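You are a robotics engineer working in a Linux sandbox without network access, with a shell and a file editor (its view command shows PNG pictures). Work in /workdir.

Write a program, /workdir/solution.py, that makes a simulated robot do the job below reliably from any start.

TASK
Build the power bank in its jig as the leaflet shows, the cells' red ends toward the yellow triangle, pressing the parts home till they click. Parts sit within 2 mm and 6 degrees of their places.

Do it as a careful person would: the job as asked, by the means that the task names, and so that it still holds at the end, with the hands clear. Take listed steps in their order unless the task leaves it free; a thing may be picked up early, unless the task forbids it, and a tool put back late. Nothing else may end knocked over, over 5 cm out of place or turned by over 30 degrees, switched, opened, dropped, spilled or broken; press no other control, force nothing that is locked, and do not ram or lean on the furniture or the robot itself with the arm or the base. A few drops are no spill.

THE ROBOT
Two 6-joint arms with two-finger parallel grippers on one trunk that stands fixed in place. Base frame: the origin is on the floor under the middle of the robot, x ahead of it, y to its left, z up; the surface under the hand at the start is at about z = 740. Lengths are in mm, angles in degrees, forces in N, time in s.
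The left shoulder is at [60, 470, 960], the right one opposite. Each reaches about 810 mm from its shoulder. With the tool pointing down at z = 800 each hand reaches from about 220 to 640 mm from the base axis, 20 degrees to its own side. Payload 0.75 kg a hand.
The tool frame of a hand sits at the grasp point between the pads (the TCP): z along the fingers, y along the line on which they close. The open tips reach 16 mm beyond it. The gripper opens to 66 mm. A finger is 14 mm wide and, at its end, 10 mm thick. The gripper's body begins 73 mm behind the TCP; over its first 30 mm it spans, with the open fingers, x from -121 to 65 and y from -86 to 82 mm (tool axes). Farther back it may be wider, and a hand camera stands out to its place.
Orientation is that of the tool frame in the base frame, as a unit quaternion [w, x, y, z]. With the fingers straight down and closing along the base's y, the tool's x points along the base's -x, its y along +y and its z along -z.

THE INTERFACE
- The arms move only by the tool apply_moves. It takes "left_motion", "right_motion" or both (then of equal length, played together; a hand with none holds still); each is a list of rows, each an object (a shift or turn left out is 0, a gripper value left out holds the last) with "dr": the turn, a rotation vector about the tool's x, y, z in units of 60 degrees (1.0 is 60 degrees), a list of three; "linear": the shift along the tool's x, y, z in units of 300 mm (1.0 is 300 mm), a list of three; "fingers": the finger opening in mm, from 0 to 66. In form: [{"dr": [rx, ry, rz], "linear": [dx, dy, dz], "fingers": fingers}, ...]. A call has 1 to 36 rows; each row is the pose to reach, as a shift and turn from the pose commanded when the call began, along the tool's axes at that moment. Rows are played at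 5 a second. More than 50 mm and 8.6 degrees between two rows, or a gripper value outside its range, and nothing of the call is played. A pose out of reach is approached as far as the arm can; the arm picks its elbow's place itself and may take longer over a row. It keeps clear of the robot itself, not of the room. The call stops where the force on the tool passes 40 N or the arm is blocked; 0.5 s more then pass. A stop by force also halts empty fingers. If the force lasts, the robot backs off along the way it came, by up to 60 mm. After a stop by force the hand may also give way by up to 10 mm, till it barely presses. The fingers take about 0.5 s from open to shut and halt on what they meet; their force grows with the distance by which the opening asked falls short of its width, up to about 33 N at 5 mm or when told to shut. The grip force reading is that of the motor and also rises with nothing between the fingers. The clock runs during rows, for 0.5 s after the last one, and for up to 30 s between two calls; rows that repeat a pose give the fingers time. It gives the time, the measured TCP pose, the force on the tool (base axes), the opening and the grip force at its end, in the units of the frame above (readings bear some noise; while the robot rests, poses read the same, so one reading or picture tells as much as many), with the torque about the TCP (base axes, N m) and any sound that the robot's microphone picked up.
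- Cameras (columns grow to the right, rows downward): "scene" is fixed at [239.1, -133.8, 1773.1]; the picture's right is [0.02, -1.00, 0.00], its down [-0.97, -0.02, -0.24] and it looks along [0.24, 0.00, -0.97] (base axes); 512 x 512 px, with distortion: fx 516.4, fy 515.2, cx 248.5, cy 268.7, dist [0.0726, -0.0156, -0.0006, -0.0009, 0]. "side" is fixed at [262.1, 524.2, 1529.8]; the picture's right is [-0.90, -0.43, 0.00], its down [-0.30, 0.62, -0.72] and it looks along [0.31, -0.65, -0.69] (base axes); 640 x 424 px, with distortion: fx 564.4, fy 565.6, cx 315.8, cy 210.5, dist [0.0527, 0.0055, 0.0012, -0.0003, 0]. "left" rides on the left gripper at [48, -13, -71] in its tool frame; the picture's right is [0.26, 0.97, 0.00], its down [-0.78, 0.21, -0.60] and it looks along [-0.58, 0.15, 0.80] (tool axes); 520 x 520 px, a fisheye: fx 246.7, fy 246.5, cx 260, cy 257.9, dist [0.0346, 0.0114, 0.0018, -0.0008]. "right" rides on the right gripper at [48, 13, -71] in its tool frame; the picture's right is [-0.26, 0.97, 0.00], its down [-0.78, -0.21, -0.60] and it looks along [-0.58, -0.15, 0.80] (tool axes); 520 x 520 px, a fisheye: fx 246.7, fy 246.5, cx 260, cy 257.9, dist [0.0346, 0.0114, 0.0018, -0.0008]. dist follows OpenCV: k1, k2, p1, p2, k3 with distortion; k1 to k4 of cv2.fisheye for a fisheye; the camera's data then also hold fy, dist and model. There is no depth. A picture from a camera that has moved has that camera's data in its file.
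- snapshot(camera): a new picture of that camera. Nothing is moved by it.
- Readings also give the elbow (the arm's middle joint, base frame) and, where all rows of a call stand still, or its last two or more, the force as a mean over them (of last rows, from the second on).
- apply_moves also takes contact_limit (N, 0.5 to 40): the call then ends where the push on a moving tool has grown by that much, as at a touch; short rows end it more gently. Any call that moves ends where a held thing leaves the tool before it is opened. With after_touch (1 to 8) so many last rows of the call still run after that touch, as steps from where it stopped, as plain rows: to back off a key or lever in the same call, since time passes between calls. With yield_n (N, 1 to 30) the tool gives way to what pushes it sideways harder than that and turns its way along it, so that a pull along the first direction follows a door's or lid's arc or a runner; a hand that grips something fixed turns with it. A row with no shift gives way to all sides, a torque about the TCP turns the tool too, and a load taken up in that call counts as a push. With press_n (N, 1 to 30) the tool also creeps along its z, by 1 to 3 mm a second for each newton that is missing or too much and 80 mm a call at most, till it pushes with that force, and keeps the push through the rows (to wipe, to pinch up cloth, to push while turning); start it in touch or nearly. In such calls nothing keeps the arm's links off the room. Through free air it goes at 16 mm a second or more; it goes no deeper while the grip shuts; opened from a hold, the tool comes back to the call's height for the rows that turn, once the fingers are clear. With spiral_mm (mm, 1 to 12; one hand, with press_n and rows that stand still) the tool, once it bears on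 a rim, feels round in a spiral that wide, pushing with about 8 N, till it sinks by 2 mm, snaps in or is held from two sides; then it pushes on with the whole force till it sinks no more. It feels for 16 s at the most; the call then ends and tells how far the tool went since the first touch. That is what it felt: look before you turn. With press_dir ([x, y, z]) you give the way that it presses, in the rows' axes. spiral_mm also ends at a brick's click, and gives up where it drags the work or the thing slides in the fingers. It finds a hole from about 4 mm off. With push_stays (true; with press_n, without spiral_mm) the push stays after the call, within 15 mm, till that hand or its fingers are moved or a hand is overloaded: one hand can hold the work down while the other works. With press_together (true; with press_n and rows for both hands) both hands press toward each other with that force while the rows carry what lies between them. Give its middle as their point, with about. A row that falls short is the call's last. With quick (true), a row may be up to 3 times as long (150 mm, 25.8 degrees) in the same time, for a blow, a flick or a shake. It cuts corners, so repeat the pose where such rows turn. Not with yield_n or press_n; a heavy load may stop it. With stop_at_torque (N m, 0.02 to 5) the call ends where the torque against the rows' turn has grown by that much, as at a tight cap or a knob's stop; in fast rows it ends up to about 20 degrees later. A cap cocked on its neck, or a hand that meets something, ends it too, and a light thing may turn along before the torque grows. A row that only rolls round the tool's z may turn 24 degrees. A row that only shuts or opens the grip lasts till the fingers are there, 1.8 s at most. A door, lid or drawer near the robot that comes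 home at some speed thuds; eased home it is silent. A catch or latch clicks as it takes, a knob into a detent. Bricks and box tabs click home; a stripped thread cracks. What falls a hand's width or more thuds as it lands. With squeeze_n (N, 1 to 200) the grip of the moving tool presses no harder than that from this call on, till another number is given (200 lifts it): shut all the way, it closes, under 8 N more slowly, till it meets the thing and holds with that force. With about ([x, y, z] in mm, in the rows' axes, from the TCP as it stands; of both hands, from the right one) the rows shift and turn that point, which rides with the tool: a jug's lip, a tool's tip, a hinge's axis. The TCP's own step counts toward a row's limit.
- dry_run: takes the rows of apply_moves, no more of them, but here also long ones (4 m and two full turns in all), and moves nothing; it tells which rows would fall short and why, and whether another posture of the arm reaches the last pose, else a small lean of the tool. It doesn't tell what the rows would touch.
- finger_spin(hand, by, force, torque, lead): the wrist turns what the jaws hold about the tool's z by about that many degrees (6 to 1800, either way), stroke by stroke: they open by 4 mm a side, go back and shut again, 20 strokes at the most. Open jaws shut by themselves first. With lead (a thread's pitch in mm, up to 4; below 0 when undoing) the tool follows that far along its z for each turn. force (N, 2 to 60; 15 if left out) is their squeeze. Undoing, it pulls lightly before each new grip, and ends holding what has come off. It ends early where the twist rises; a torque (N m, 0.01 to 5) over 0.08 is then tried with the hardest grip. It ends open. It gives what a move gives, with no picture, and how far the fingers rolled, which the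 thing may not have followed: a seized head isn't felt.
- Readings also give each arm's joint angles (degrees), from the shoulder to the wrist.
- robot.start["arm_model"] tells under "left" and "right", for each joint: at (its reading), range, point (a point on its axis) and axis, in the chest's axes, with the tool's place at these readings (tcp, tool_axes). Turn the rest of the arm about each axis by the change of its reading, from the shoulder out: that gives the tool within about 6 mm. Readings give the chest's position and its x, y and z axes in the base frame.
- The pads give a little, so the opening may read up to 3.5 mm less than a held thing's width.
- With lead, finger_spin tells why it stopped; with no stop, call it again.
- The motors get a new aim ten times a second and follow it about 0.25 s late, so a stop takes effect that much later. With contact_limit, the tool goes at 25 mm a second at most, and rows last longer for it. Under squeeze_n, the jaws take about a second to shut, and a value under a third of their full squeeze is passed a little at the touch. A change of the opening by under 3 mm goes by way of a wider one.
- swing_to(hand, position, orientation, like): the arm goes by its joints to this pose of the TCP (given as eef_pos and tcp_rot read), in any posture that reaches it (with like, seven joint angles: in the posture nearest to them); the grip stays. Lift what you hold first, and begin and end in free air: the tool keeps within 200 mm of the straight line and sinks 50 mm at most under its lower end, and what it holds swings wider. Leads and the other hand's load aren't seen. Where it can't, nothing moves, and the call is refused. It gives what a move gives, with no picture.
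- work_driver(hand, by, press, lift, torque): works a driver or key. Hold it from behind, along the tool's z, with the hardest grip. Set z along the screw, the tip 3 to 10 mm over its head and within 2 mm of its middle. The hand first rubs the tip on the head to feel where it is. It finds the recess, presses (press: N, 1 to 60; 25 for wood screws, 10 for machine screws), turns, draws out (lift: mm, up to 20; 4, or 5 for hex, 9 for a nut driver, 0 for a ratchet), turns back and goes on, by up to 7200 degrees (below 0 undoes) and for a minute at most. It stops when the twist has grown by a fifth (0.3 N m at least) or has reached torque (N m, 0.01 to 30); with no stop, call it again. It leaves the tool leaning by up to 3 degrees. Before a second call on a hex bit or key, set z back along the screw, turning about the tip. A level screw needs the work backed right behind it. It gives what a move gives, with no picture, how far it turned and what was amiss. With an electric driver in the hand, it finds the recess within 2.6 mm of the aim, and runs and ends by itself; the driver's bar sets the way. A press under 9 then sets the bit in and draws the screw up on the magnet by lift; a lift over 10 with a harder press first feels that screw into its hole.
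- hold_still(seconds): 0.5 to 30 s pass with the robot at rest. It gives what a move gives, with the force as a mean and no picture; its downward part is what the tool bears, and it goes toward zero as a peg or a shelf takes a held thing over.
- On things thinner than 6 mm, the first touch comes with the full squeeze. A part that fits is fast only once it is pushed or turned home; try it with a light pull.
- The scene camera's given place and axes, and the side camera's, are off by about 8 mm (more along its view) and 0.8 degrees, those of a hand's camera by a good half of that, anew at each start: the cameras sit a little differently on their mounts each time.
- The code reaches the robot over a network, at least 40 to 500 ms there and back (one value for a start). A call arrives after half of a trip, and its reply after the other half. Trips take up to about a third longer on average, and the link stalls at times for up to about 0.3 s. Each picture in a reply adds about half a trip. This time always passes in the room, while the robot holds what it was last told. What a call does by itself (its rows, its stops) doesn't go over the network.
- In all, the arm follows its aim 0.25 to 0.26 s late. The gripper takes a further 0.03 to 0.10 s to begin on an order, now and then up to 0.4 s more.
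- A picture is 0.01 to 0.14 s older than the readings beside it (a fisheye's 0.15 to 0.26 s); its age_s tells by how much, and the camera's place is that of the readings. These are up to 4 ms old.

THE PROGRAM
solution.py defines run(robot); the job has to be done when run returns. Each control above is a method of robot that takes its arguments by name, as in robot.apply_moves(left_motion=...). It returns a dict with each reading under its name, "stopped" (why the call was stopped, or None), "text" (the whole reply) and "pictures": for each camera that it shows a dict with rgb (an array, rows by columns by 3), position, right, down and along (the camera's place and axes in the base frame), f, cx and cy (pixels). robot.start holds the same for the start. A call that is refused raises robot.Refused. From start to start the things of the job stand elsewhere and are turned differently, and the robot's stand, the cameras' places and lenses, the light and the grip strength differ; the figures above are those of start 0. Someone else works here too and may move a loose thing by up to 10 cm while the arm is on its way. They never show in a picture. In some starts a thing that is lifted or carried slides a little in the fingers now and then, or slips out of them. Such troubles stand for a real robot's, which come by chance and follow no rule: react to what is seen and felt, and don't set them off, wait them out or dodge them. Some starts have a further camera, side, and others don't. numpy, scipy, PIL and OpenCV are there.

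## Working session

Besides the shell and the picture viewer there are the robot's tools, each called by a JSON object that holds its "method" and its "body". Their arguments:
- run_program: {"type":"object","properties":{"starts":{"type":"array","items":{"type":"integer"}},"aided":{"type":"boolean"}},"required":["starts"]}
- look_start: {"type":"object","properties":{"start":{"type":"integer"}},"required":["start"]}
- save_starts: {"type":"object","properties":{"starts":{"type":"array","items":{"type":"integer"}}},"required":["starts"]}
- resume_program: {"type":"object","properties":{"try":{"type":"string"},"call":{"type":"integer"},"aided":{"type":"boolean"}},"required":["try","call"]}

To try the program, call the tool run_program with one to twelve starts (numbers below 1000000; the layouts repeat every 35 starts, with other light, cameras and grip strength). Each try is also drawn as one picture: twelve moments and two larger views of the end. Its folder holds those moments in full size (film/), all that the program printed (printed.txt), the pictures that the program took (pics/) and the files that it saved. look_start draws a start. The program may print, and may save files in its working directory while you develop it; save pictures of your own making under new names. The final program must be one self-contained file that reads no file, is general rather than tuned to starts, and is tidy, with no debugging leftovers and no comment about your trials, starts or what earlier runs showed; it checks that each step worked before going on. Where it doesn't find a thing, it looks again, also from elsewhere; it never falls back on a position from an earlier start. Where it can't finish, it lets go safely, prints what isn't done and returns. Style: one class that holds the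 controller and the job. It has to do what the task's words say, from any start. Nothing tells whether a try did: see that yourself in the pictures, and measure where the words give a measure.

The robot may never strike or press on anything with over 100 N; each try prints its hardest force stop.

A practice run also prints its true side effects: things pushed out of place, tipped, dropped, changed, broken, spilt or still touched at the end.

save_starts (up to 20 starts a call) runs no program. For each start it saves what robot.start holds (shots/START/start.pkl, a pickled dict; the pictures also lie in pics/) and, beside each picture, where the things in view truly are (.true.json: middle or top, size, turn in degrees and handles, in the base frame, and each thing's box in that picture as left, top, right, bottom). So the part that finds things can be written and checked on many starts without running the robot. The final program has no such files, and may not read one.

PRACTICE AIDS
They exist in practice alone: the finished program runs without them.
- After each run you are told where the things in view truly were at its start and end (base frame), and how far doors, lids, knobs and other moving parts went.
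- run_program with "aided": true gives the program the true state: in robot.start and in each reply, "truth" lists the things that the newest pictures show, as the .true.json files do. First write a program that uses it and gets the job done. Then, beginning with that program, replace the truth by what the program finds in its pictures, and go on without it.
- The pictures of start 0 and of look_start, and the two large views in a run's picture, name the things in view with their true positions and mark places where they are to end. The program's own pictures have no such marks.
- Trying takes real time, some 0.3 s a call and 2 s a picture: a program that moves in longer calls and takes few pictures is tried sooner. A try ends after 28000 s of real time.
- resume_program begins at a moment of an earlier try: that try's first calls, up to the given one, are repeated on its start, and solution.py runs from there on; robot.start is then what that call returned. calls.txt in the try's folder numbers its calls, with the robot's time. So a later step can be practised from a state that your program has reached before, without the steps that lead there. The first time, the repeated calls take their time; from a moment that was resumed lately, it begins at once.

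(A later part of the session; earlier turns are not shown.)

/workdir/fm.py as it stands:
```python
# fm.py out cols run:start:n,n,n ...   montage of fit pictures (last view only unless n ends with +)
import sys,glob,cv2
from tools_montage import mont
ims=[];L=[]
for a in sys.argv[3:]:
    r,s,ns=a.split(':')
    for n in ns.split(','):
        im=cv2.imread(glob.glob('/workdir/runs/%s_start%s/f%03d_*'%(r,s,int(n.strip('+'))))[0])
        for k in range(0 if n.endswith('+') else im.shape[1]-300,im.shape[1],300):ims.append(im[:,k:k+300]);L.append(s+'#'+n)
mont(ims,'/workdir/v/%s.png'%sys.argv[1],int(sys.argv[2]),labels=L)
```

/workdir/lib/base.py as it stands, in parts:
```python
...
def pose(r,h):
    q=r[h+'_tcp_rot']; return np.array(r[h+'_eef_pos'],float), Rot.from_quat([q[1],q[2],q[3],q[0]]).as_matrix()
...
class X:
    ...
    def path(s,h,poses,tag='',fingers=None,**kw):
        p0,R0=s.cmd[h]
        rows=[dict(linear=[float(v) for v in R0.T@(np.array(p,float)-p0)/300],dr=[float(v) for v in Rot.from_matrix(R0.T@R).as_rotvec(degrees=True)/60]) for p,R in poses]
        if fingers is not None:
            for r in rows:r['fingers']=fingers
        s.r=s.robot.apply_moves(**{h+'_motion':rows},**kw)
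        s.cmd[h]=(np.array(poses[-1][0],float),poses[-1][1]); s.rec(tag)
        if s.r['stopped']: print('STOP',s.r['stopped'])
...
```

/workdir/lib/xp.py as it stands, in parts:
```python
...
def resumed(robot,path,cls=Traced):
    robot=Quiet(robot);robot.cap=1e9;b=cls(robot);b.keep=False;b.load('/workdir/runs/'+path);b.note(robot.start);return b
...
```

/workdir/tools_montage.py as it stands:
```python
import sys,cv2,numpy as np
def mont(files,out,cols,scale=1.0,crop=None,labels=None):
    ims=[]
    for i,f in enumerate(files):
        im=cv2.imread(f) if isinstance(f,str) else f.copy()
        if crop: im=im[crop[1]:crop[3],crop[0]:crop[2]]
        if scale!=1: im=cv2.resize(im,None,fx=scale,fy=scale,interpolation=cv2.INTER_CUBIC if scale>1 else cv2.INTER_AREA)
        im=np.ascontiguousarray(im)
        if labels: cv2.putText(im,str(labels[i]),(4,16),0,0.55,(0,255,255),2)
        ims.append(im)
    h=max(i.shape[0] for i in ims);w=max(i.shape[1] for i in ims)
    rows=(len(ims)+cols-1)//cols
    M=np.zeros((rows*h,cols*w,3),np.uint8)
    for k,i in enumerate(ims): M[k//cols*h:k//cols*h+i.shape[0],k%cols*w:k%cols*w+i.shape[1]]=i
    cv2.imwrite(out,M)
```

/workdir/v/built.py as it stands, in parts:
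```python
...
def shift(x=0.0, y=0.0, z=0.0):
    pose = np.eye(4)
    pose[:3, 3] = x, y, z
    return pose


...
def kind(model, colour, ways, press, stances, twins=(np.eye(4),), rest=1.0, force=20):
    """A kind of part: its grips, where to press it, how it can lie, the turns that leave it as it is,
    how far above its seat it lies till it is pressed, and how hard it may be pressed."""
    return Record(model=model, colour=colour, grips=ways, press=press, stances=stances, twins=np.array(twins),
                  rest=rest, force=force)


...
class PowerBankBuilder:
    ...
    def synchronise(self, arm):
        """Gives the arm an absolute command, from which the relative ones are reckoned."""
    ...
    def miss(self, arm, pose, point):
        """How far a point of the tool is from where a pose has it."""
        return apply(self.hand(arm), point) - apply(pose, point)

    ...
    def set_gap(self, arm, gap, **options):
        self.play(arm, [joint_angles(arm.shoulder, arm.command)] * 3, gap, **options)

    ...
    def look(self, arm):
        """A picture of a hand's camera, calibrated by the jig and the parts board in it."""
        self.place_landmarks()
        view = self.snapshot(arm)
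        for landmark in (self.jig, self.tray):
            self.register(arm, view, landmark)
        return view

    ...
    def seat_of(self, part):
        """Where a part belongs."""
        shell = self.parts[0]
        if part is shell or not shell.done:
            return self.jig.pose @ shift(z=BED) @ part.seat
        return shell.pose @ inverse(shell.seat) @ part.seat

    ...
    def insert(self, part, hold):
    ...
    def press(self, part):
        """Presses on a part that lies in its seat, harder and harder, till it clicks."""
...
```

View /workdir/v/a.png

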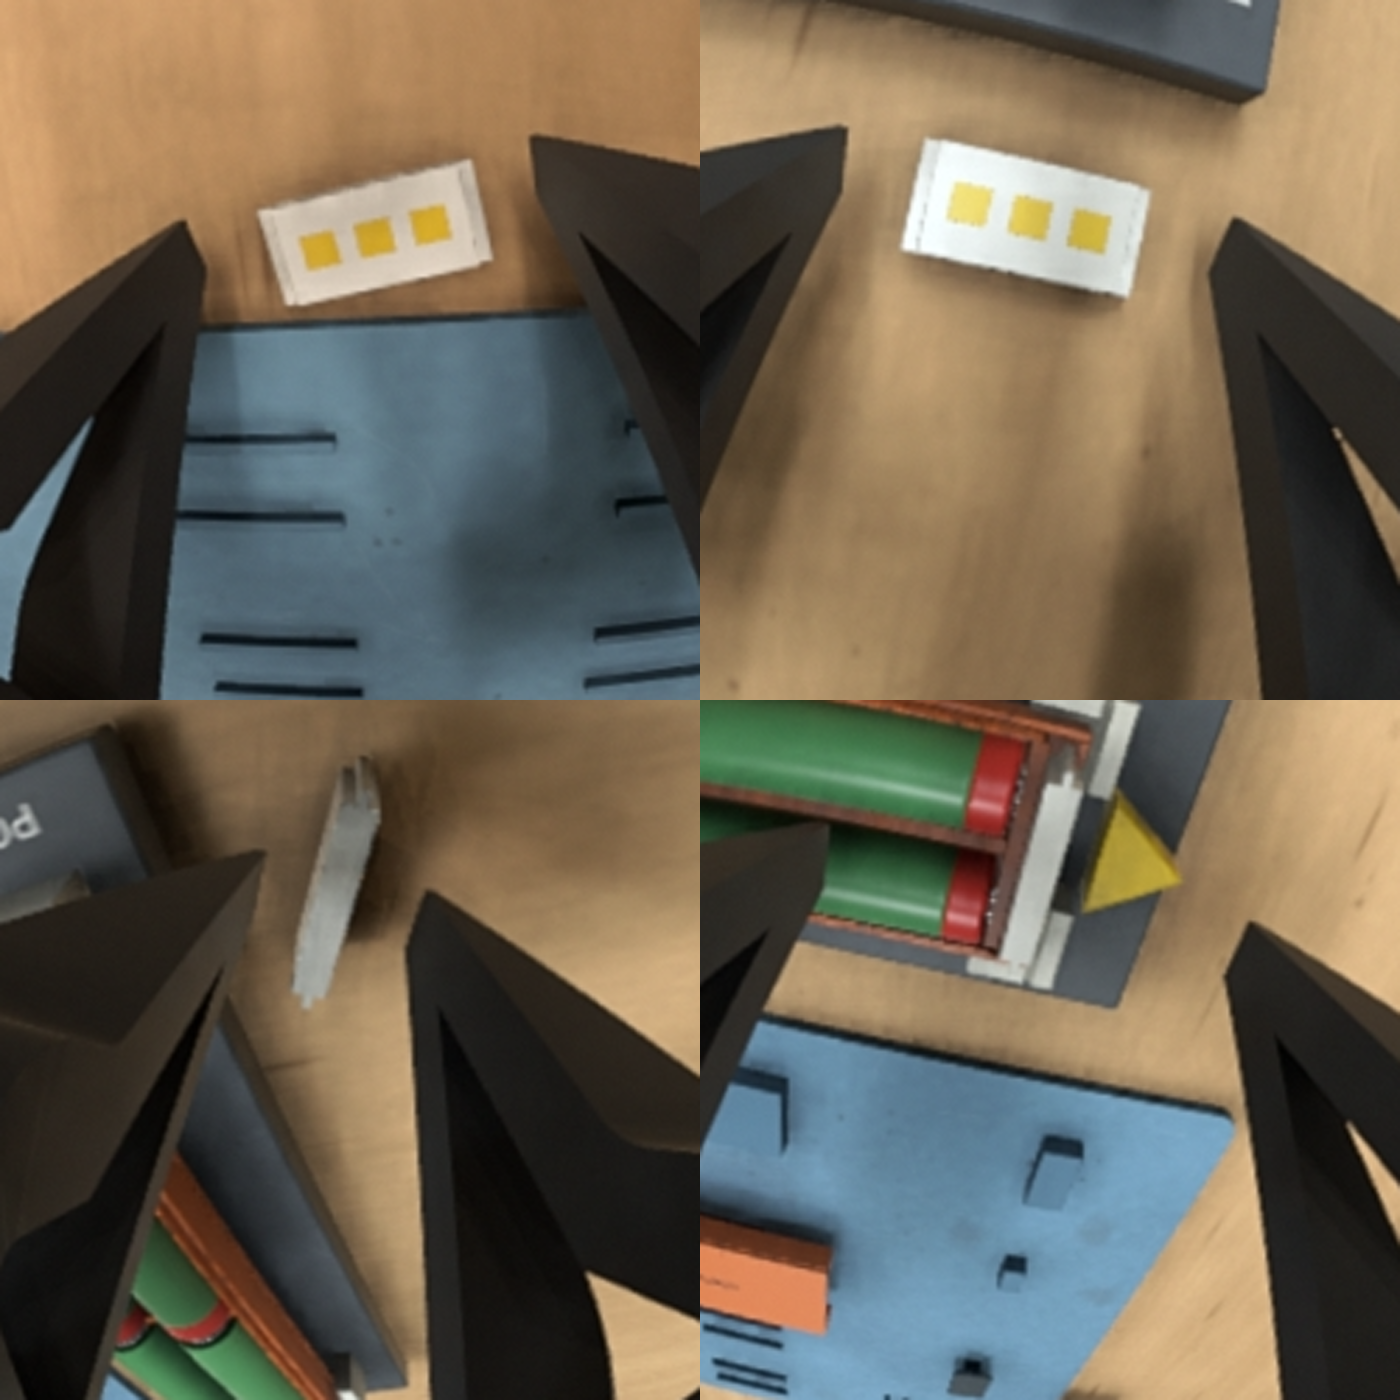

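```bash
cd /workdir; ./lg 029 7 | awk '/STEP 9/{p=1} p' | grep -v "  held" | cut -c1-165 | sed -n '6,24p'; echo ==17; ./lg 025 17 | grep -n -m1 roll_free; ./lg 025 17 | awk '/plan cell None/{p=1} p' | cut -c1-165| head -24
```

```text
 284 769 held 0.80 113 gap 5.1 [0.1 -0.1 -0.18 -0.06 -0.27 0.39] (314.0 -171.9 775.9 h-106.4) TRUE(317 -172 778 h-106 t1) #47
 287 776 held 0.72 112 gap 5.1 [-0.09 -0.09 0.11 0.21 -0.03 -0.22] (273.9 100.0 798.7 h0.1) TRUE(278 98 804 h0 t1) #48
 289 778 held 0.65 111 gap 5.1 [-0.31 -0.05 0.26 0.21 0.03 -0.15] (273.6 99.3 785.5 h1.0) TRUE(278 97 791 h1 t1) #49
 296 797 held 0.51 113 gap 5.1 [0.63 -0.01 0.4 0.01 1.07 -0.16] (275.6 98.9 779.9 h0.8) TRUE(280 96 786 h0 t9) #50
 302 814 held 0.51 113 gap 5.1 [-0.17 0.04 0.19 -0.06 0.37 0.06] (275.6 100.2 784.2 h0.8) TRUE(280 97 791 h0 t7) #51
 307 826 held 0.49 83 gap 5.1 [-0.19 -0.02 0.14 0.1 0.36 -0.14] (275.9 99.9 777.0 h0.7) TRUE(280 97 784 h0 t7) #52
 313 843 held 0.75 109 gap 5.1 [-0.21 -0.03 0.2 0.09 0.31 0.06] (276.2 101.7 785.1 h0.6) TRUE(281 98 791 h0 t7) #53
 320 860 held 0.79 108 gap 5.1 [-0.24 0.04 -0.04 0.05 0.12 0.08] (276.4 100.0 780.7 h0.6) TRUE(281 96 787 h0 t5) #54
 326 876 held 0.77 108 gap 5.1 [-0.19 -0.03 0.1 0. 0.44 0.04] (276.3 100.7 781.9 h0.7) TRUE(281 97 788 h0 t5) #55
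 331 886 held 0.65 112 gap 5.1 [-0.29 -0.06 0.2 0.09 0.45 -0.18] (276.0 100.2 779.8 h0.9) TRUE(280 96 786 h0 t5) #56
 337 904 held 0.73 107 gap 5.1 [-0.2 -0.01 0.16 -0.03 0.35 0.02] (276.3 102.4 788.0 h1.0) TRUE(281 98 795 h0 t4) #57
 344 921 held 0.55 107 gap 5.1 [-0.13 -0.01 0.18 0.02 0.39 0.04] (275.6 98.8 779.8 h0.5) TRUE(280 95 787 h0 t5) #58
 350 938 held 0.69 103 gap 5.1 [-0.14 -0.03 0.14 0.03 0.3 -0.07] (276.1 99.4 779.9 h0.4) TRUE(280 95 787 h0 t5) #59
 355 949 held 0.60 114 gap 5.1 [-0.15 -0.02 0.17 0.04 0.06 -0.07] (276.2 99.8 780.2 h0.2) TRUE(280 95 787 h0 t4) #60
 361 965 held 0.78 103 gap 5.1 [0.02 0.06 0.01 -0.09 0.06 0.19] (276.8 100.1 781.8 h0.0) TRUE(281 95 789 h0 t4) #61
 365 978 release (276.5 100.3 772.7 h0.1) seat (275.9 100.4 769.8 h0.2) gap 5.1 [-3.9 -8.3 5.4]
 369 983 refit port panel 0.21 64 [-0.6 0.01 -0.39 -0.02 -0.1 -0.55] (275.8 100.6 770.7 h0.2) TRUE(282 98 776 h5 t23) #62
 369 983 locate port panel at [276. 101.] 0.54 m36 (274.0 102.2 772.9 h162.7 up-0.19) TRUE(282 98 776 h5 t23) #63 4.0s
 369 983 RECOVER the port panel is not where it was
==17
100: 273 889 roll_free True
 266 859 plan cell None 8.0s
 268 876 settle 1 [0.34 0.32 0.41]
 273 889 roll_free True
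 278 905 locate cell at [322. -227.] 0.66 m128 (320.0 -235.7 754.3 h-10.9) TRUE(318 -233 754 h-11 t36) #47 1.2s
 278 905 plan cell right w18 g0.7 take 3.9 lean 8 gap 22 leave 5.6 lean 11 rise 9.6 SEAT 2.0s
 281 919 refit cell 0.64 173 [0.08 -0.37 0.08 -0. -0.01 -0.29] (320.1 -236.0 754.4 h-11.2) TRUE(318 -233 754 h-11 t36) #48
 281 919 locate cell at [320. -236.] 0.64 m62 (320.1 -236.0 754.4 h-11.2) TRUE(318 -233 754 h-11 t36) #49 1.2s
 283 923 refit cell 0.55 377 [0.01 0.11 0.05 -0.01 -0.03 -0.07] (320.1 -235.9 754.5 h-11.3) TRUE(318 -233 754 h-11 t36) #50
 283 923 locate cell at [320. -236.] 0.55 m97 (320.1 -235.9 754.5 h-11.3) TRUE(318 -233 754 h-11 t36) #51 1.5s
 285 933 settle 2 [-0.29 -0.07 -0.38]
 288 937 held 0.68 222 gap 17.2 [0.56 -0.06 -0.27 0.02 -0.8 0.2] (319.8 -234.8 778.9 h-11.6) TRUE(317 -232 779 h-12 t35) #52
 290 942 held 0.42 201 gap 17.2 [0.06 -0. -0.02 -0.01 -0.11 -0.06] (461.2 -16.5 796.8 h-0.5 up0.99) TRUE(458 -13 797 h0 t28) #53
 292 946 held 0.68 221 gap 17.2 [-0.09 -0.04 0.14 -0.02 -0.12 -0.06] (463.8 -13.0 789.4 h-0.4 up0.99) TRUE(461 -10 790 h0 t28) #54
 294 954 settle 2 [0.5 -0.09 0.5]
 295 957 release (463.6 -14.7 780.3 h-0.3 up0.99) seat (463.2 -14.4 770.8 h-0.4) gap 17.2 [-14.7 -16.9 2.3]
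 299 963 refit cell 0.83 195 [-0.53 -0.18 1.5 -0.07 1.98 -0.06] (463.2 -14.6 779.2 h-0.5) TRUE(460 -11 778 h1 t31) #55
 305 985 settle 4 [-0.31 -0.26 0.35]
 307 990 push right 4 [-0.69 -1.74 6.27] [-11.5 -11.8 6.5]
 308 992 push right 8 [-0.86 -5.52 1.01] [2.5 0.7 9.7]
 309 995 push right 12 [-0.9 -7.63 -0.71] [-10.8 -13.4 16.6]
 310 997 push right 16 [-0.64 -9.49 -0.78] [-4.1 -8.1 24.1]
 311 999 push right 20 [-0.77 -11.44 -0.82] [-13.7 -16.8 25.1]
 312 1001 push right 24 [-0.72 -13.4 -0.82] [-13.1 -16.8 29.2]
 [313] stopped in row 2 (right hand): the force on the tool passed its limit at 40 N (the readings are from after the stop) 
```

```bash
cd /workdir; echo ==18; ./lg 025 18 | awk '/plan cell None/{p=1} p' | cut -c1-165| head -24; echo == 23;  ./lg 025 23 | awk '/STEP 8/{p=1} p' | cut -c1-165| head -22
```

```text
==18
 295 816 plan cell None 1.0s
 295 816 roll_free False
 295 816 RECOVER the cell lies where the hands cannot take it
 297 820 plan cell None 1.3s
 297 820 roll_free False
 297 820 RECOVER the cell lies where the hands cannot take it
 302 832 overview scene
 302 832 plan cell None 1.0s
 302 832 roll_free False
 302 832 RECOVER the cell lies where the hands cannot take it
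 302 832 plan cell None 1.2s
 302 832 roll_free False
 302 832 RECOVER the cell lies where the hands cannot take it
 303 832 overview scene
 303 832 plan cell None 1.0s
 303 832 roll_free False
 303 832 RECOVER the cell lies where the hands cannot take it
 303 832 plan cell None 1.1s
 303 832 roll_free False
 303 832 RECOVER the cell lies where the hands cannot take it
 304 832 overview scene
 304 832 plan cell None 1.0s
 304 832 roll_free False
 304 832 RECOVER the cell lies where the hands cannot take it
== 23
 426 1155 STEP 8 torch panel cpu 149 mem 220
 426 1155 plan torch panel right w6 g0.0 take 0.0 lean 0 gap 22 leave 0.6 lean 0 rise 0.0 (array([292., -8., 749.]), -60, 'up1.0') 0.6s
 431 1168 refit torch panel 0.69 85 [-0.54 -0.32 0.18 -0.01 0. -0.17] (425.7 -189.8 754.1 h-110.2) TRUE(430 -192 754 h-111) #73
 433 1170 refit torch panel 0.73 187 [0.07 0.01 0.07 0.03 -0.03 0.05] (425.8 -189.8 754.2 h-110.1) TRUE(430 -192 754 h-111) #74
 435 1178 settle 2 [0.25 0.39 0.68]
 438 1182 held 0.45 68 gap 5.0 [0.1 0.05 0.03 -0.1 -0.72 0.12] (424.3 -190.0 775.4 h-110.5) TRUE(429 -192 776 h-111 t1) #75
 440 1186 held 0.61 54 gap 5.0 [-0.11 -0.02 0.01 -0.04 0.06 -0.29] (293.4 -5.6 767.3 h-59.8) TRUE(299 -6 767 h-60 t1) #76
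 443 1194 release (293.0 -7.2 750.3 h-60.0) seat (494.0 52.1 770.7 h0.4) gap 5.0 [-5.5 -12.3 6.9]
 447 1200 refit torch panel 0.60 96 [0.33 -0.17 0.05 0. -0. 0.01] (293.3 -7.3 749.4 h-60.0) TRUE(298 -8 749 h-61) #77
 447 1200 locate torch panel at [293. -7.] 0.60 m32 (293.2 -7.4 749.6 h-60.0) TRUE(298 -8 749 h-61) #78 1.9s
 447 1200 plan torch panel left w6 g0.0 take 2.3 lean 16 gap 22 leave 5.4 lean 16 rise 4.5 SEAT 0.1s
 452 1219 refit torch panel 0.48 102 [-0.47 -0.35 -0.15 0.02 0.01 0.19] (292.8 -7.7 749.2 h-59.8) TRUE(298 -8 749 h-61) #79
 452 1219 locate torch panel at [293. -8.] 0.84 m55 (292.7 -6.9 749.1 h-59.9 up0.99) TRUE(298 -8 749 h-61) #80 1.9s
 454 1223 refit torch panel 0.46 237 [0.05 -0.05 -0.21 0.03 0.01 0.16] (292.9 -7.8 749.0 h-59.6) TRUE(298 -8 749 h-61) #81
 454 1223 locate torch panel at [293. -8.] 0.73 m78 (292.7 -6.7 748.4 h-60.4 up0.99) TRUE(298 -8 749 h-61) #82 2.4s
 454 1223 RECOVER the torch panel is not where it was
 462 1244 locate torch panel at [293. -7.] 0.85 m123 (293.1 -7.7 749.1 h-60.0) TRUE(298 -8 749 h-61) #83 2.5s
 462 1244 plan torch panel left w6 g0.0 take 1.8 lean 16 gap 22 leave 5.4 lean 16 rise 4.5 SEAT 0.1s
 465 1253 refit torch panel 0.49 101 [-0.32 0.07 0.02 0.02 0.01 -0.03] (292.7 -7.6 749.1 h-60.1) TRUE(298 -8 749 h-61) #84
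 465 1253 locate torch panel at [293. -8.] 0.77 m51 (292.1 -7.2 750.0 h-60.3 up0.99) TRUE(298 -8 749 h-61) #85 2.2s
 467 1258 refit torch panel 0.45 232 [0.1 -0.04 -0.15 0.03 0.02 -0.04] (292.8 -7.7 749.0 h-60.1) TRUE(298 -8 749 h-61) #86
 467 1258 locate torch panel at [293. -8.] 0.68 m67 (293.1 -6.6 747.9 h-60.4 up0.99) TRUE(298 -8 749 h-61) #87 1.9s
```

```bash
cd /workdir; ./lg 025 17 313 420 | grep -v "  held" | cut -c1-150 | head -24; echo ==18;  ./lg 025 18 200 296 | grep -v "  held" | grep -E "plan|turning|locate|STEP|RECOVER|roll|settle" | cut -c1-150 | tail -n 14; ./py fm.py b 4 025:23:79,80,81,82 029:7:50,52,62,63
```

```text
 [313] stopped in row 2 (right hand): the force on the tool passed its limit at 40 N (the readings are from after the stop) 
 313 1002 RECOVER the right arm was stopped: stopped in row 2 (right hand): the force on the tool passed its limit at 40 N (the readings are from afte
 321 1021 locate cell at [463. -15.] 0.71 m130 (463.3 -13.8 771.2 h-0.8) TRUE(460 -10 771 h0 t3) #56 2.2s
 323 1032 settle 1 [0.04 0.2 0.59]
 325 1036 push right 4 [-2.51 -4.37 0.88] [-11.8 -15.5 4.5]
 326 1039 push right 8 [-3.56 -5.46 0.77] [-17.9 -21.4 15.3]
 327 1041 push right 12 [-4.33 -5.55 0.55] [-15.8 -18.4 18.1]
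 328 1043 push right 16 [-5.41 -5.51 0.63] [-15.9 -20. 21.7]
 329 1045 push right 20 [-6.14 -5.19 0.32] [4.7 7.7 28.]
 330 1048 push right 24 [-7.18 -4.76 0.2] [-15. -19.4 26.]
 331 1050 push right 28 [-8.17 -4.05 0.08] [-2.5 -2.8 33.6]
 332 1052 push right 32 [-9.18 -3.61 0.07] [-0.6 0.6 35.1]
 338 1068 locate cell at [463. -14.] 0.71 m134 (463.4 -14.1 771.1 h-0.3) TRUE(460 -11 771 h0 t31) #57 2.3s
 338 1068 plan cell None 8.3s
 338 1068 roll_free False
 338 1068 RECOVER the cell lies where the hands cannot take it
 343 1091 overview scene
 347 1107 settle 2 [0.16 -0.32 0.97]
 349 1112 push left 4 [-2.37 2.67 0.04] [-1.4 3.8 3.1]
 350 1114 push left 8 [-3.12 4.02 -0.25] [-16.8 20.3 11.6]
 351 1116 push left 12 [-4.12 4.84 -0.77] [-2.8 2.5 17.6]
 352 1118 push left 16 [-4.99 5.22 -0.88] [-17.8 18.6 19.7]
 353 1121 push left 20 [-5.84 5.74 -0.88] [-18.5 19.7 23.2]
 354 1123 push left 24 [-6.39 6.53 -0.58] [-1.8 0.9 29.6]
==18
 217 631 settle 3 [0.32 0.45 0.69]
 229 652 plan cell left w18 g0.7 take 0.0 lean 0 gap 34 leave 2.1 lean 0 rise 5.2 SEAT 0.4s
 238 679 settle 2 [-0.18 0.28 1.12]
 249 703 settle 4 [0.16 -0.49 -0.22]
 257 723 settle 2 [-0.1 0.09 1.43]
 261 731 STEP 3 cell cpu 119 mem 223
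 261 731 plan cell right w18 g0.0 take 0.7 lean 10 gap 34 leave 4.2 lean 7 rise 8.6 SEAT 0.8s
 273 765 settle 4 [0.59 0.74 0.6]
 283 787 settle 2 [-0.21 -0.3 0.57]
 291 807 settle 2 [-0.24 0.02 1.11]
 295 816 STEP 4 cell cpu 127 mem 223
 295 816 plan cell None 1.0s
 295 816 roll_free False
 295 816 RECOVER the cell lies where the hands cannot take it
```

View /workdir/v/b.png

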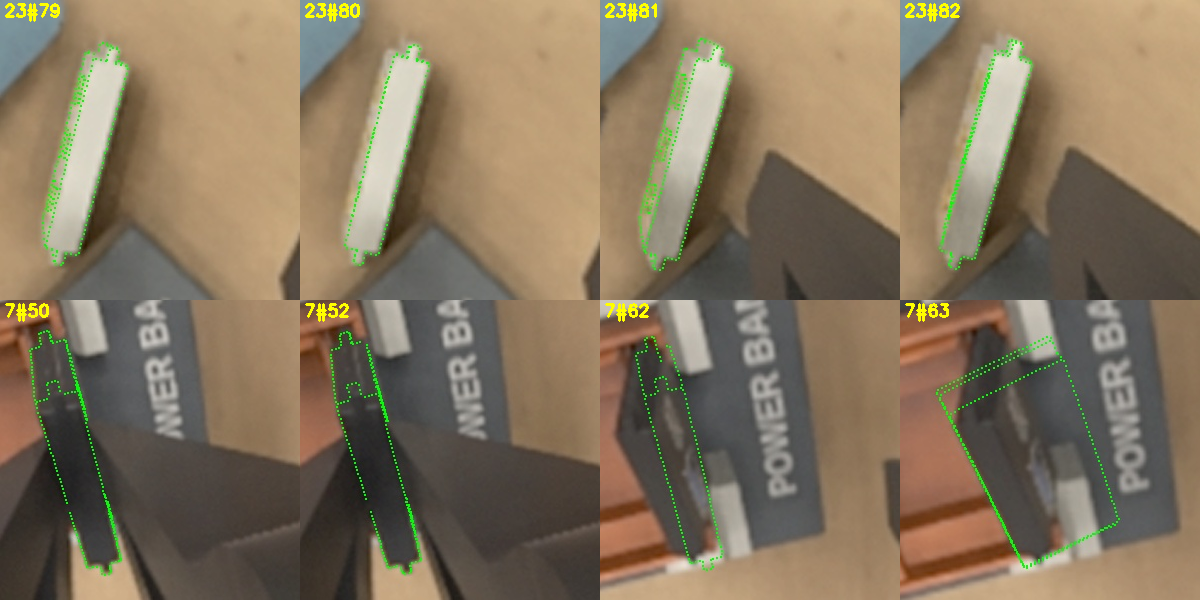

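```bash
cd /workdir; ./lg 025 18 | grep -E "cell" | grep -E "\((7[0-9][0-9])[ .]" | cut -c1-170 | head; grep -n "turning" runs/025_start18/log.txt | head -3; ./py fm.py b 4 025:17:47,52,55,56
```

```text
 68 204 locate cell at [723. -221.] 0.30 m-1 (738.2 -245.2 746.0 h146.6) TRUE(767 -248 749 h147 t113) #4 1.4s
 81 245 locate cell at [723. -221.] 0.30 m1 (737.8 -245.3 745.9 h146.6) TRUE(767 -248 749 h147 t113) #6 1.6s
 92 282 locate cell at [723. -221.] 0.31 m2 (738.6 -245.8 746.4 h146.7) TRUE(767 -248 749 h147 t113) #8 1.1s
 112 337 locate cell at [754. -256.] 0.82 m147 (756.3 -257.4 744.9 h-33.4) TRUE(767 -248 749 h147 t113) #11 1.0s
```

View /workdir/v/b.png

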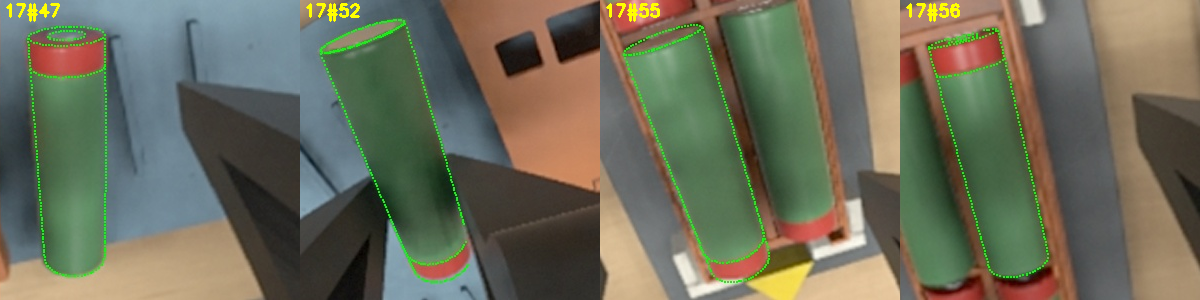

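```bash
cd /workdir; ./py - <<'EOF'
import glob,re
for f in sorted(glob.glob('runs/02[35]_start*/log.txt')):
    L=open(f).read().split('\n');out=[];cur=None
    for i,l in enumerate(L):
        if 'STEP' in l:cur='cell' in l;s=''
        if not cur:continue
        m=re.search(r'TRUE\((\S+) (\S+) (\S+) h(\S+) t(\S+)\)',l)
        if 'refit cell' in l and m and float(m[3])>765:s+=' [z%s h%s t%s]'%(m[3],m[4],m[5])
        if 'push' in l:
            v=re.findall(r'-?\d+\.?\d*',l.split('push')[1]);s+=' %s:%.0f/%.0f'%(v[0],float(v[3]),float(v[2]))
        if 'snap' in l:s+=' S'
        if 'DONE cell' in l or 'END' in l:out.append(s[:100]+(' => h%s t%s'%(m[4],m[5]) if m else ''));cur=False
    print(f[5:16]);[print('   ',o) for o in out]
EOF
```

```text
023_start0/
     [z778 h-1 t4] 4:6/1 8:5/2 S 12:0/4 => h-1 t32
     [z778 h2 t5] 4:6/2 8:5/2 S 12:-0/3 => h1 t21
     [z778 h-4 t26] 4:6/-0 8:4/-1 12:4/-1 16:4/-1 S 20:-1/-4 => h1 t53
     [z778 h1 t8] 4:5/3 8:1/4 S 12:-1/5 => h1 t43
023_start1/
     [z778 h179 t125] 4:7/1 8:5/3 S 12:1/4 => h-180 t151
     [z778 h1 t7] [z778 h1 t7] [z778 h1 t7] [z777 h1 t8] 4:5/0 8:3/1 S 12:-0/2 => h-1 t21
     [z778 h-1 t14] 4:5/-1 8:5/-2 12:5/-2 16:5/-3 20:5/-3 24:5/-4 4:5/-2 8:5/-2 12:5/-2 16:5/-3 20:5/-4  => h0 t65
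     [z778 h0 t6] 4:6/1 8:5/2 S 12:-0/5 => h0 t18
023_start3/
     [z779 h2 t12] [z779 h2 t12] [z779 h2 t12] 4:7/0 8:7/1 12:4/2 S 16:-0/2 => h-1 t20
     [z778 h7 t54] [z778 h7 t54] [z778 h7 t54] [z777 h-1 t47] 4:6/1 8:5/2 S 12:1/3 => h0 t36
     [z778 h0 t9] [z778 h0 t9] [z778 h0 t9] [z778 h2 t20] 4:7/0 8:6/1 12:6/1 16:6/2 S 20:-0/4 => h-1 t47
     [z778 h-1 t10] 4:7/2 8:6/2 12:6/2 S 16:0/4 => h1 t17
025_start1/
     [z778 h-1 t16] 4:8/0 8:7/2 S 12:2/5 => h0 t15
     [z778 h1 t7] 4:9/2 8:8/3 12:7/3 16:7/3 20:7/3 S 24:0/5 => h1 t2
     [z778 h-1 t6] 4:8/0 8:7/2 S 12:1/6 => h0 t39
     [z778 h0 t9] 4:7/2 S 8:1/6 => h0 t29
025_start17
     [z778 h-1 t1] 4:6/-0 S 8:1/-5 => h-1 t43
     [z778 h1 t16] 4:7/-2 8:6/-3 12:5/-4 16:5/-5 20:5/-7 S 24:0/-9 => h-1 t35
     [z778 h174 t138] 4:7/-1 8:6/-1 12:6/-1 S 16:-0/-3 => h179 t144
     [z778 h1 t31] 4:6/-2 8:1/-6 12:-1/-8 16:-1/-9 20:-1/-11 24:-1/-13 4:1/-4 8:1/-5 12:1/-6 16:1/-6 20:
025_start18
     [z777 h-1 t3] 4:4/1 8:2/3 S 12:-1/5 => h-1 t12
     [z778 h1 t62] 4:5/2 S 8:1/3 => h2 t72
     [z778 h0 t2] 4:4/-2 S 8:-1/-5 => h0 t25
    
025_start2/
     [z778 h0 t2] 4:3/-3 S 8:-1/-7 => h0 t23
     [z779 h1 t5] 4:6/1 8:5/3 S 12:0/6 => h1 t28
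     [z778 h0 t16] 4:5/-1 S 8:-0/-2 => h0 t19
     [z778 h0 t10] 4:4/2 S 8:-0/6 => h1 t16
025_start21
     [z778 h-1 t51] 4:6/-0 8:5/2 S 12:-0/5 => h1 t84
     [z778 h-1 t5] 4:8/1 8:6/2 12:5/2 16:5/3 20:5/3 S 24:-1/5 => h0 t2
     [z778 h0 t19] 4:5/1 8:3/1 S 12:-1/4 => h1 t5
     [z778 h0 t7] 4:6/1 8:5/3 S 12:-1/6 => h0 t18
025_start23
     [z777 h0 t8] 4:6/1 8:1/4 S 12:-1/5 => h0 t18
     [z778 h-1 t6] 4:7/0 8:6/1 12:6/1 16:6/1 20:5/1 S 24:-1/3 => h0 t0
     [z778 h8 t59] 4:7/-2 8:2/-4 S 12:-0/-6 => h-1 t71
     [z778 h0 t21] 4:4/2 S 8:-2/6 => h0 t15
025_start25
     [z778 h0 t1] 4:6/0 8:5/1 12:2/3 S 16:-1/5 => h0 t18
     [z778 h-90 t90] 4:7/1 8:6/1 12:5/1 16:5/2 20:5/2 24:5/2 S 28:-1/4 => h-179 t92
     [z778 h1 t5] 4:6/1 8:5/2 S 12:-0/6 => h1 t28
     [z778 h-1 t49] 4:5/1 8:4/2 S 12:-1/4 => h0 t37
025_start31
     [z778 h1 t9] 4:6/1 8:5/2 S 12:0/5 => h1 t36
     [z779 h-1 t6] 4:7/-0 8:6/0 12:3/3 S 16:-1/6 => h1 t27
     [z778 h177 t130] 4:6/1 8:4/3 S 12:-1/5 => h-179 t144
     [z778 h0 t32] 4:6/2 8:5/3 S 12:0/6 => h-1 t59
025_start4/
     [z778 h0 t8] 4:7/0 8:7/1 12:6/1 S 16:0/3 => h0 t19
     [z778 h0 t10] 4:5/3 8:1/8 S 12:-1/11 => h0 t52
     [z778 h2 t20] 4:7/0 8:6/0 12:6/-0 16:6/-0 S 20:-1/2 => h1 t14
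     [z778 h0 t17] 4:6/3 8:2/6 S 12:1/8 => h0 t39
025_start5/
     [z778 h2 t6] 4:6/1 8:5/2 S 12:0/4 => h1 t17
     [z778 h179 t99] 4:7/1 8:6/2 S 12:1/4 => h178 t116
     [z778 h0 t6] 4:6/1 8:6/2 S 12:1/5 => h0 t34
     [z778 h0 t24] 4:6/1 8:5/2 S 12:1/4 => h0 t8
```

```bash
cd /workdir; ls runs/025_start17 | grep -v -E "^f[0-9]|^ck" ; ls runs/025_start17/pics | sed -n '150,156p'; sed -n '305,315p' runs/025_start17/calls.txt | cut -c1-200; ./lg 025 17 354 9999 | grep -E "TRUE|snap|pop|stopped" | cut -c1-140 | head -12; ./lg 025 23 | grep -B3 -A8 "t59" | head -24 | cut -c1-150
```

```text
calls.txt
film
film.png
log.txt
pics
printed.txt
solution.py
282_right.png
284_right.json
284_right.png
288_right.json
288_right.png
292_right.json
292_right.png
305 985.4 s apply_moves
306 988.0 s apply_moves
307 990.2 s apply_moves
308 992.5 s apply_moves
309 994.6 s apply_moves
310 996.8 s apply_moves
311 999.0 s apply_moves
312 1001.2 s apply_moves
313 1002.4 s apply_moves
314 1003.6 s apply_moves
315 1004.8 s swing_to
 [356] stopped in row 3 (left hand): the force on the tool passed its limit at 40 N (the readings are from after the stop) 
 356 1127 RECOVER the left arm was stopped: stopped in row 3 (left hand): the force on the tool passed its limit at 40 N (the readings are f
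 363 1142 locate cell at [463. -14.] 0.59 m94 (463.5 -14.4 770.9 h0.3) TRUE(461 -11 771 h0 t20) #58 2.2s
 [373] stopped in row 6 (left hand): the force on the tool passed its limit at 40 N (the readings are from after the stop) 
 373 1173 RECOVER the left arm was stopped: stopped in row 6 (left hand): the force on the tool passed its limit at 40 N (the readings are f
 384 1204 locate cell at [464. -14.] 0.56 m85 (462.9 -14.6 770.5 h0.7) TRUE(460 -11 771 h0 t15) #59 1.9s
 [401] stopped in row 3 (right hand): the force on the tool passed its limit at 40 N (the readings are from after the stop) 
 401 1265 RECOVER the right arm was stopped: stopped in row 3 (right hand): the force on the tool passed its limit at 40 N (the readings are
 412 1294 locate cell at [463. -15.] 0.57 m87 (462.7 -14.3 770.5 h1.3) TRUE(460 -11 771 h0 t3) #60 2.4s
 [422] stopped in row 4 (left hand): the force on the tool passed its limit at 40 N (the readings are from after the stop) 
 422 1324 RECOVER the left arm was stopped: stopped in row 4 (left hand): the force on the tool passed its limit at 40 N (the readings are f
 430 1344 locate cell at [463. -14.] 0.51 m63 (462.3 -15.6 770.6 h-0.1) TRUE(460 -12 771 h0 t17) #61 1.8s
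 241 688 refit cell 0.87 167 [-0.21 -0.36 0.58 -0.02 0. -0.21] (631.4 -301.0 748.1 h-90.4) TRUE(635 -304 749 h-91 t60) #36
 243 690 refit cell 0.82 363 [-0.08 0.1 0.33 -0.02 0. 0.11] (631.4 -300.8 748.4 h-90.3) TRUE(635 -304 749 h-91 t60) #37
 245 698 settle 2 [0.2 0.65 -0.63]
 248 702 held 0.76 224 gap 17.5 [0.82 -0.07 0.16 -0.01 -0.58 -0.06] (632.0 -300.0 767.4 h-90.1 up0.99) TRUE(636 -303 768 h-90 t59) #38
 251 709 held 0.53 225 gap 17.5 [0.1 0.01 0.05 -0.01 -0.2 -0.02] (385.1 37.5 798.0 h0.4 up0.99) TRUE(390 36 798 h-1 t59) #39
 253 712 held 0.66 223 gap 17.5 [-0.09 0.02 0.15 0. -0.25 -0.08] (386.0 39.0 786.9 h0.5 up0.99) TRUE(391 38 787 h-2 t59) #40
 257 726 settle 4 [0.67 0.11 0.43]
 258 728 release (387.2 40.0 780.8 h0.5 up0.99) seat (386.2 40.4 771.1 h0.5) gap 17.5 [-0.6 -0.6 4.7]
 262 734 refit cell 0.79 189 [-0.8 -0.14 2.46 0.03 -0.95 0.1] (385.7 39.8 780.7 h0.4) TRUE(392 39 778 h8 t59) #41
 266 748 settle 3 [-0.29 0.37 0.87]
 268 752 push right 4 [-1.26 -1.87 6.99] [2.5 4. 7.9]
 269 754 push right 8 [-1.4 -4.42 1.86] [-9.2 -14.5 8.3]
 [270] snap
 270 756 push right 12 [-1.09 -5.74 -0.25] [0.1 -0.4 16.6]
 271 758 DONE cell TRUE(392 39 771 h-1 t71)
 271 758 STEP 4 cell cpu 112 mem 220
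 271 758 plan cell right w18 g0.0 take 0.9 lean 11 gap 34 leave 8.2 lean 18 rise 9.4 SEAT 1.9s
```

```bash
cd /workdir; ls runs/025_start17/ck_snap029* runs/025_start17/ck_snap03[0-2]*; cat > solution.py <<'EOF'
import sys; sys.path.insert(0,'/workdir')
from lib.xp import *
def cells(b):return [(t['centre'],t['yaw'],t['tilt']) for t in b.robot.truth if 'cell' in t['name']]
class X(Traced):
    def push(s,arm,pose,point,force):
        super().push(arm,pose,point,force);print(force,s.miss(arm,pose,point).round(1),arm.force,s.robot.last.get('heard'),cells(s)[-4:] if 0 else '')
def run(robot):
    b=resumed(robot,'025_start17/ck_snap0299.pkl',X);p=b.parts[4];print(p.pose[:3,3].round(1),b.seat_of(p)[:3,3].round(1))
    p.pose=shift(z=7)@b.seat_of(p);b.synchronise(b.right);b.look(b.right);print(cells(b))
    p.kind.force=16
    b.press(p);b.set_gap(b.right,60);b.look(b.right);print(cells(b))
    # try to roll a latched cell
    q=b.parts[2];keep=q.pose;b.clicked=False;q.kind.force=12;b.press(q);q.pose=keep;b.set_gap(b.right,60);b.look(b.right);print(cells(b))
EOF
```

```text
runs/025_start17/ck_snap0290.pkl
runs/025_start17/ck_snap0292.pkl
runs/025_start17/ck_snap0299.pkl
runs/025_start17/ck_snap0318.pkl
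runs/025_start17/ck_snap0321.pkl
```

{"method": "resume_program", "body": {"try": "025_start17", "call": 299, "aided": true}}

```text
start 17: the program ran to its end; ended at 1010 s after 23 calls; force stops 0; side effects: none; picture: runs/030_start17/film.png
truly, at the start (base frame, mm): lower shell middle [378.0, -107.0, 760.0], turned -90.0 degrees; upper shell middle [378.0, -187.0, 759.0], turned -90.0 degrees; lithium cell middle [356.0, -254.0, 754.0], turned 169.0 degrees; lithium cell middle [320.0, -225.0, 754.0], turned -102.0 degrees; lithium cell middle [646.0, -396.0, 749.0], turned -128.0 degrees; lithium cell middle [422.0, -321.0, 754.0], turned -90.0 degrees; charge board middle [530.0, -107.0, 755.0], turned -90.0 degrees; charge indicator middle [530.0, -165.0, 758.0], turned -90.0 degrees; power button middle [529.0, -406.0, 747.0], turned -167.0 degrees; indicator window middle [530.0, -255.0, 755.0], turned -90.0 degrees; port panel middle [361.0, -411.0, 749.0], turned -165.0 degrees; torch panel middle [451.0, -369.0, 752.0], turned 107.0 degrees; power bank jig middle [415.0, 0.0, 753.0], turned -90.0 degrees; pressure plate middle [515.0, -483.0, 757.0], turned -90.0 degrees; replacement screen middle [355.0, -483.0, 754.0], turned -90.0 degrees; phone board middle [435.0, -575.0, 746.0], turned -90.0 degrees
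truly, at the end (base frame, mm): lower shell middle [415.0, 0.0, 767.0], turned -90.0 degrees; upper shell middle [378.0, -187.0, 759.0], turned -91.0 degrees; lithium cell middle [392.0, -11.0, 776.0], turned 83.0 degrees; lithium cell middle [460.0, -11.0, 771.0], turned -90.0 degrees; lithium cell middle [392.0, 12.0, 771.0], turned -91.0 degrees; lithium cell middle [460.0, 12.0, 771.0], turned -90.0 degrees; charge board middle [530.0, -107.0, 755.0], turned -90.0 degrees; charge indicator middle [530.0, -165.0, 758.0], turned -90.0 degrees; power button middle [529.0, -406.0, 747.0], turned -167.0 degrees; indicator window middle [530.0, -255.0, 755.0], turned -90.0 degrees; port panel middle [361.0, -411.0, 749.0], turned -165.0 degrees; torch panel middle [451.0, -369.0, 752.0], turned 107.0 degrees; power bank jig middle [415.0, 0.0, 753.0], turned -90.0 degrees; folded blue t-shirt middle [455.0, 596.0, 769.0], turned -89.0 degrees; folded blue t-shirt middle [461.0, 588.0, 749.0], turned -91.0 degrees; power bank parts board middle [430.0, -215.0, 751.0], turned -90.0 degrees
[463.6 -14.7 780.3] [463.2 -14.6 770.4]
[([392.0, -11.0, 776.0], 83.0, 142), ([461.0, -11.0, 778.0], -89.0, 28), ([392.0, 11.0, 771.0], -91.0, 43), ([461.0, 11.0, 771.0], -91.0, 8)]
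4 [-0.1 -2.1  5.6] [-7.3 -7.9  7.3] None 
8 [-0.4 -5.8  1.5] [3.  2.4 9.5] None 
12 [-0.5 -8.9 -0.9] [-15.2 -16.7  15.5] snap 
[([392.0, -11.0, 776.0], 83.0, 142), ([460.0, -11.0, 771.0], -90.0, 5), ([392.0, 12.0, 771.0], -91.0, 43), ([460.0, 12.0, 771.0], -90.0, 8)]
4 [-1.2 -2.1  0.8] [-0.4 -1.7  4.4] None 
8 [-2.  -3.2  0.7] [-8.5 -9.5 12.6] None 
12 [-2.6 -4.1  0.4] [ 7.3  8.  17.9] None 
[([392.0, -11.0, 776.0], 83.0, 142), ([460.0, -11.0, 771.0], -90.0, 3), ([392.0, 12.0, 771.0], -91.0, 43), ([460.0, 12.0, 771.0], -90.0, 6)]
```

```bash
cd /workdir; ./lg 025 17 228 268 | cut -c1-170; ./py - <<'EOF'
import cv2,numpy as np,glob
fs=sorted(glob.glob('runs/025_start17/pics/2[5-9]*_*t.png'))+sorted(glob.glob('runs/025_start17/pics/3[12]*_*t.png'))
print([f[-13:] for f in fs])
sel=[f for f in fs if any(k in f for k in('/25','/291','/292','/298','/299','/31','/32'))]
ims=[cv2.putText(cv2.imread(f)[60:420,80:440].copy(),f[-13:-4],(5,20),0,.6,(0,255,255),2) for f in sel[:8]]
while len(ims)%4:ims.append(ims[0]*0)
cv2.imwrite('v/a.png',np.vstack([np.hstack(ims[i:i+4]) for i in range(0,len(ims),4)]))
EOF
```

```text
 229 752 settle 3 [0.39 -0.27 0.12]
 231 757 push right 4 [-1.05 -1.77 6.77] [-7.3 -9.9 5.6]
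 232 759 push right 8 [-1.85 -2.97 5.55] [-1.2 -2. 11.1]
 233 761 push right 12 [-2.43 -4.28 5.37] [-6.3 -8.6 17.5]
 234 764 push right 16 [-3.1 -5.4 5.17] [-10.6 -13.3 19.6]
 235 766 push right 20 [-3.79 -6.52 5.06] [-9. -10.2 23.8]
 [236] snap
 236 768 push right 24 [-4.23 -9.22 0.29] [1.7 0.7 26.7]
 237 771 DONE cell TRUE(460 11 771 h-1 t35)
 237 771 STEP 3 cell cpu 125 mem 223
 237 771 plan cell right w18 g0.0 take 0.1 lean 4 gap 34 leave 4.2 lean 7 rise 8.6 SEAT 0.6s
 239 781 refit cell 0.64 152 [-0.19 -0.17 0.58 -0.36 -0.38 0.11] (358.7 -257.0 754.7 h78.8 up0.98) TRUE(356 -254 754 h-101 t126) #39
 239 781 locate cell at [359. -257.] 0.64 m55 (358.6 -257.1 755.0 h78.6 up0.98) TRUE(356 -254 754 h-101 t126) #40 1.7s
 241 786 refit cell 0.60 332 [-0.02 0. 0.1 0.11 -0.15 -0.03] (358.7 -257.0 754.7 h78.7 up0.98) TRUE(356 -254 754 h-101 t126) #41
 241 786 locate cell at [359. -257.] 0.60 m104 (358.7 -257.0 754.8 h78.7 up0.98) TRUE(356 -254 754 h-101 t126) #42 1.9s
 242 793 settle 1 [-0.1 -0.21 0.21]
 245 798 held 0.51 203 gap 17.5 [-0.47 -0.06 -0.27 0. -0.79 -0.07] (358.4 -256.1 779.7 h79.3) TRUE(356 -253 779 h-101 t124) #43
 248 808 held 0.59 198 gap 17.5 [-0.11 -0.02 0.2 -0.01 -0.48 -0.01] (395.5 -14.0 800.0 h-0.3 up0.99) TRUE(392 -11 799 h-180 t136) #44
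 250 812 held 0.68 202 gap 17.5 [0.07 -0.02 -0.18 -0. 0.3 -0.09] (394.9 -13.5 788.7 h-0.7 up0.99) TRUE(392 -10 788 h-180 t135) #45
 252 821 settle 2 [0.05 -0.26 0.26]
 253 824 release (395.6 -12.7 782.2 h-0.4 up0.99) seat (394.6 -14.3 771.3 h-0.3) gap 17.5 [-7.8 -10.7 3.8]
 257 830 refit cell 0.80 182 [-1.64 0.42 3.31 -0.1 -0.41 -0.17] (393.4 -13.7 781.9 h-0.4) TRUE(392 -10 778 h174 t138) #46
 260 845 settle 2 [0.5 0.42 1.24]
 262 850 push right 4 [-0.5 -0.78 7.23] [-2.1 -2.6 7.4]
 263 852 push right 8 [-0.65 -1.1 6.47] [5.4 6.6 14.]
 264 854 push right 12 [-0.92 -1.4 6.37] [-4. -6.7 15.2]
 [265] snap
 265 856 push right 16 [-0.77 -3.42 -0.01] [5.3 4.5 15.7]
 266 859 DONE cell TRUE(392 -11 771 h179 t144)
 266 859 STEP 4 cell cpu 143 mem 223
 266 859 plan cell None 8.0s
 268 876 settle 1 [0.34 0.32 0.41]
['254_right.png', '256_right.png', '258_right.png', '267_right.png', '282_right.png', '284_right.png', '288_right.png', '292_right.png', '294_right.png', '321_right.png', '324_right.png', '327_right.png', '329_right.png']
```

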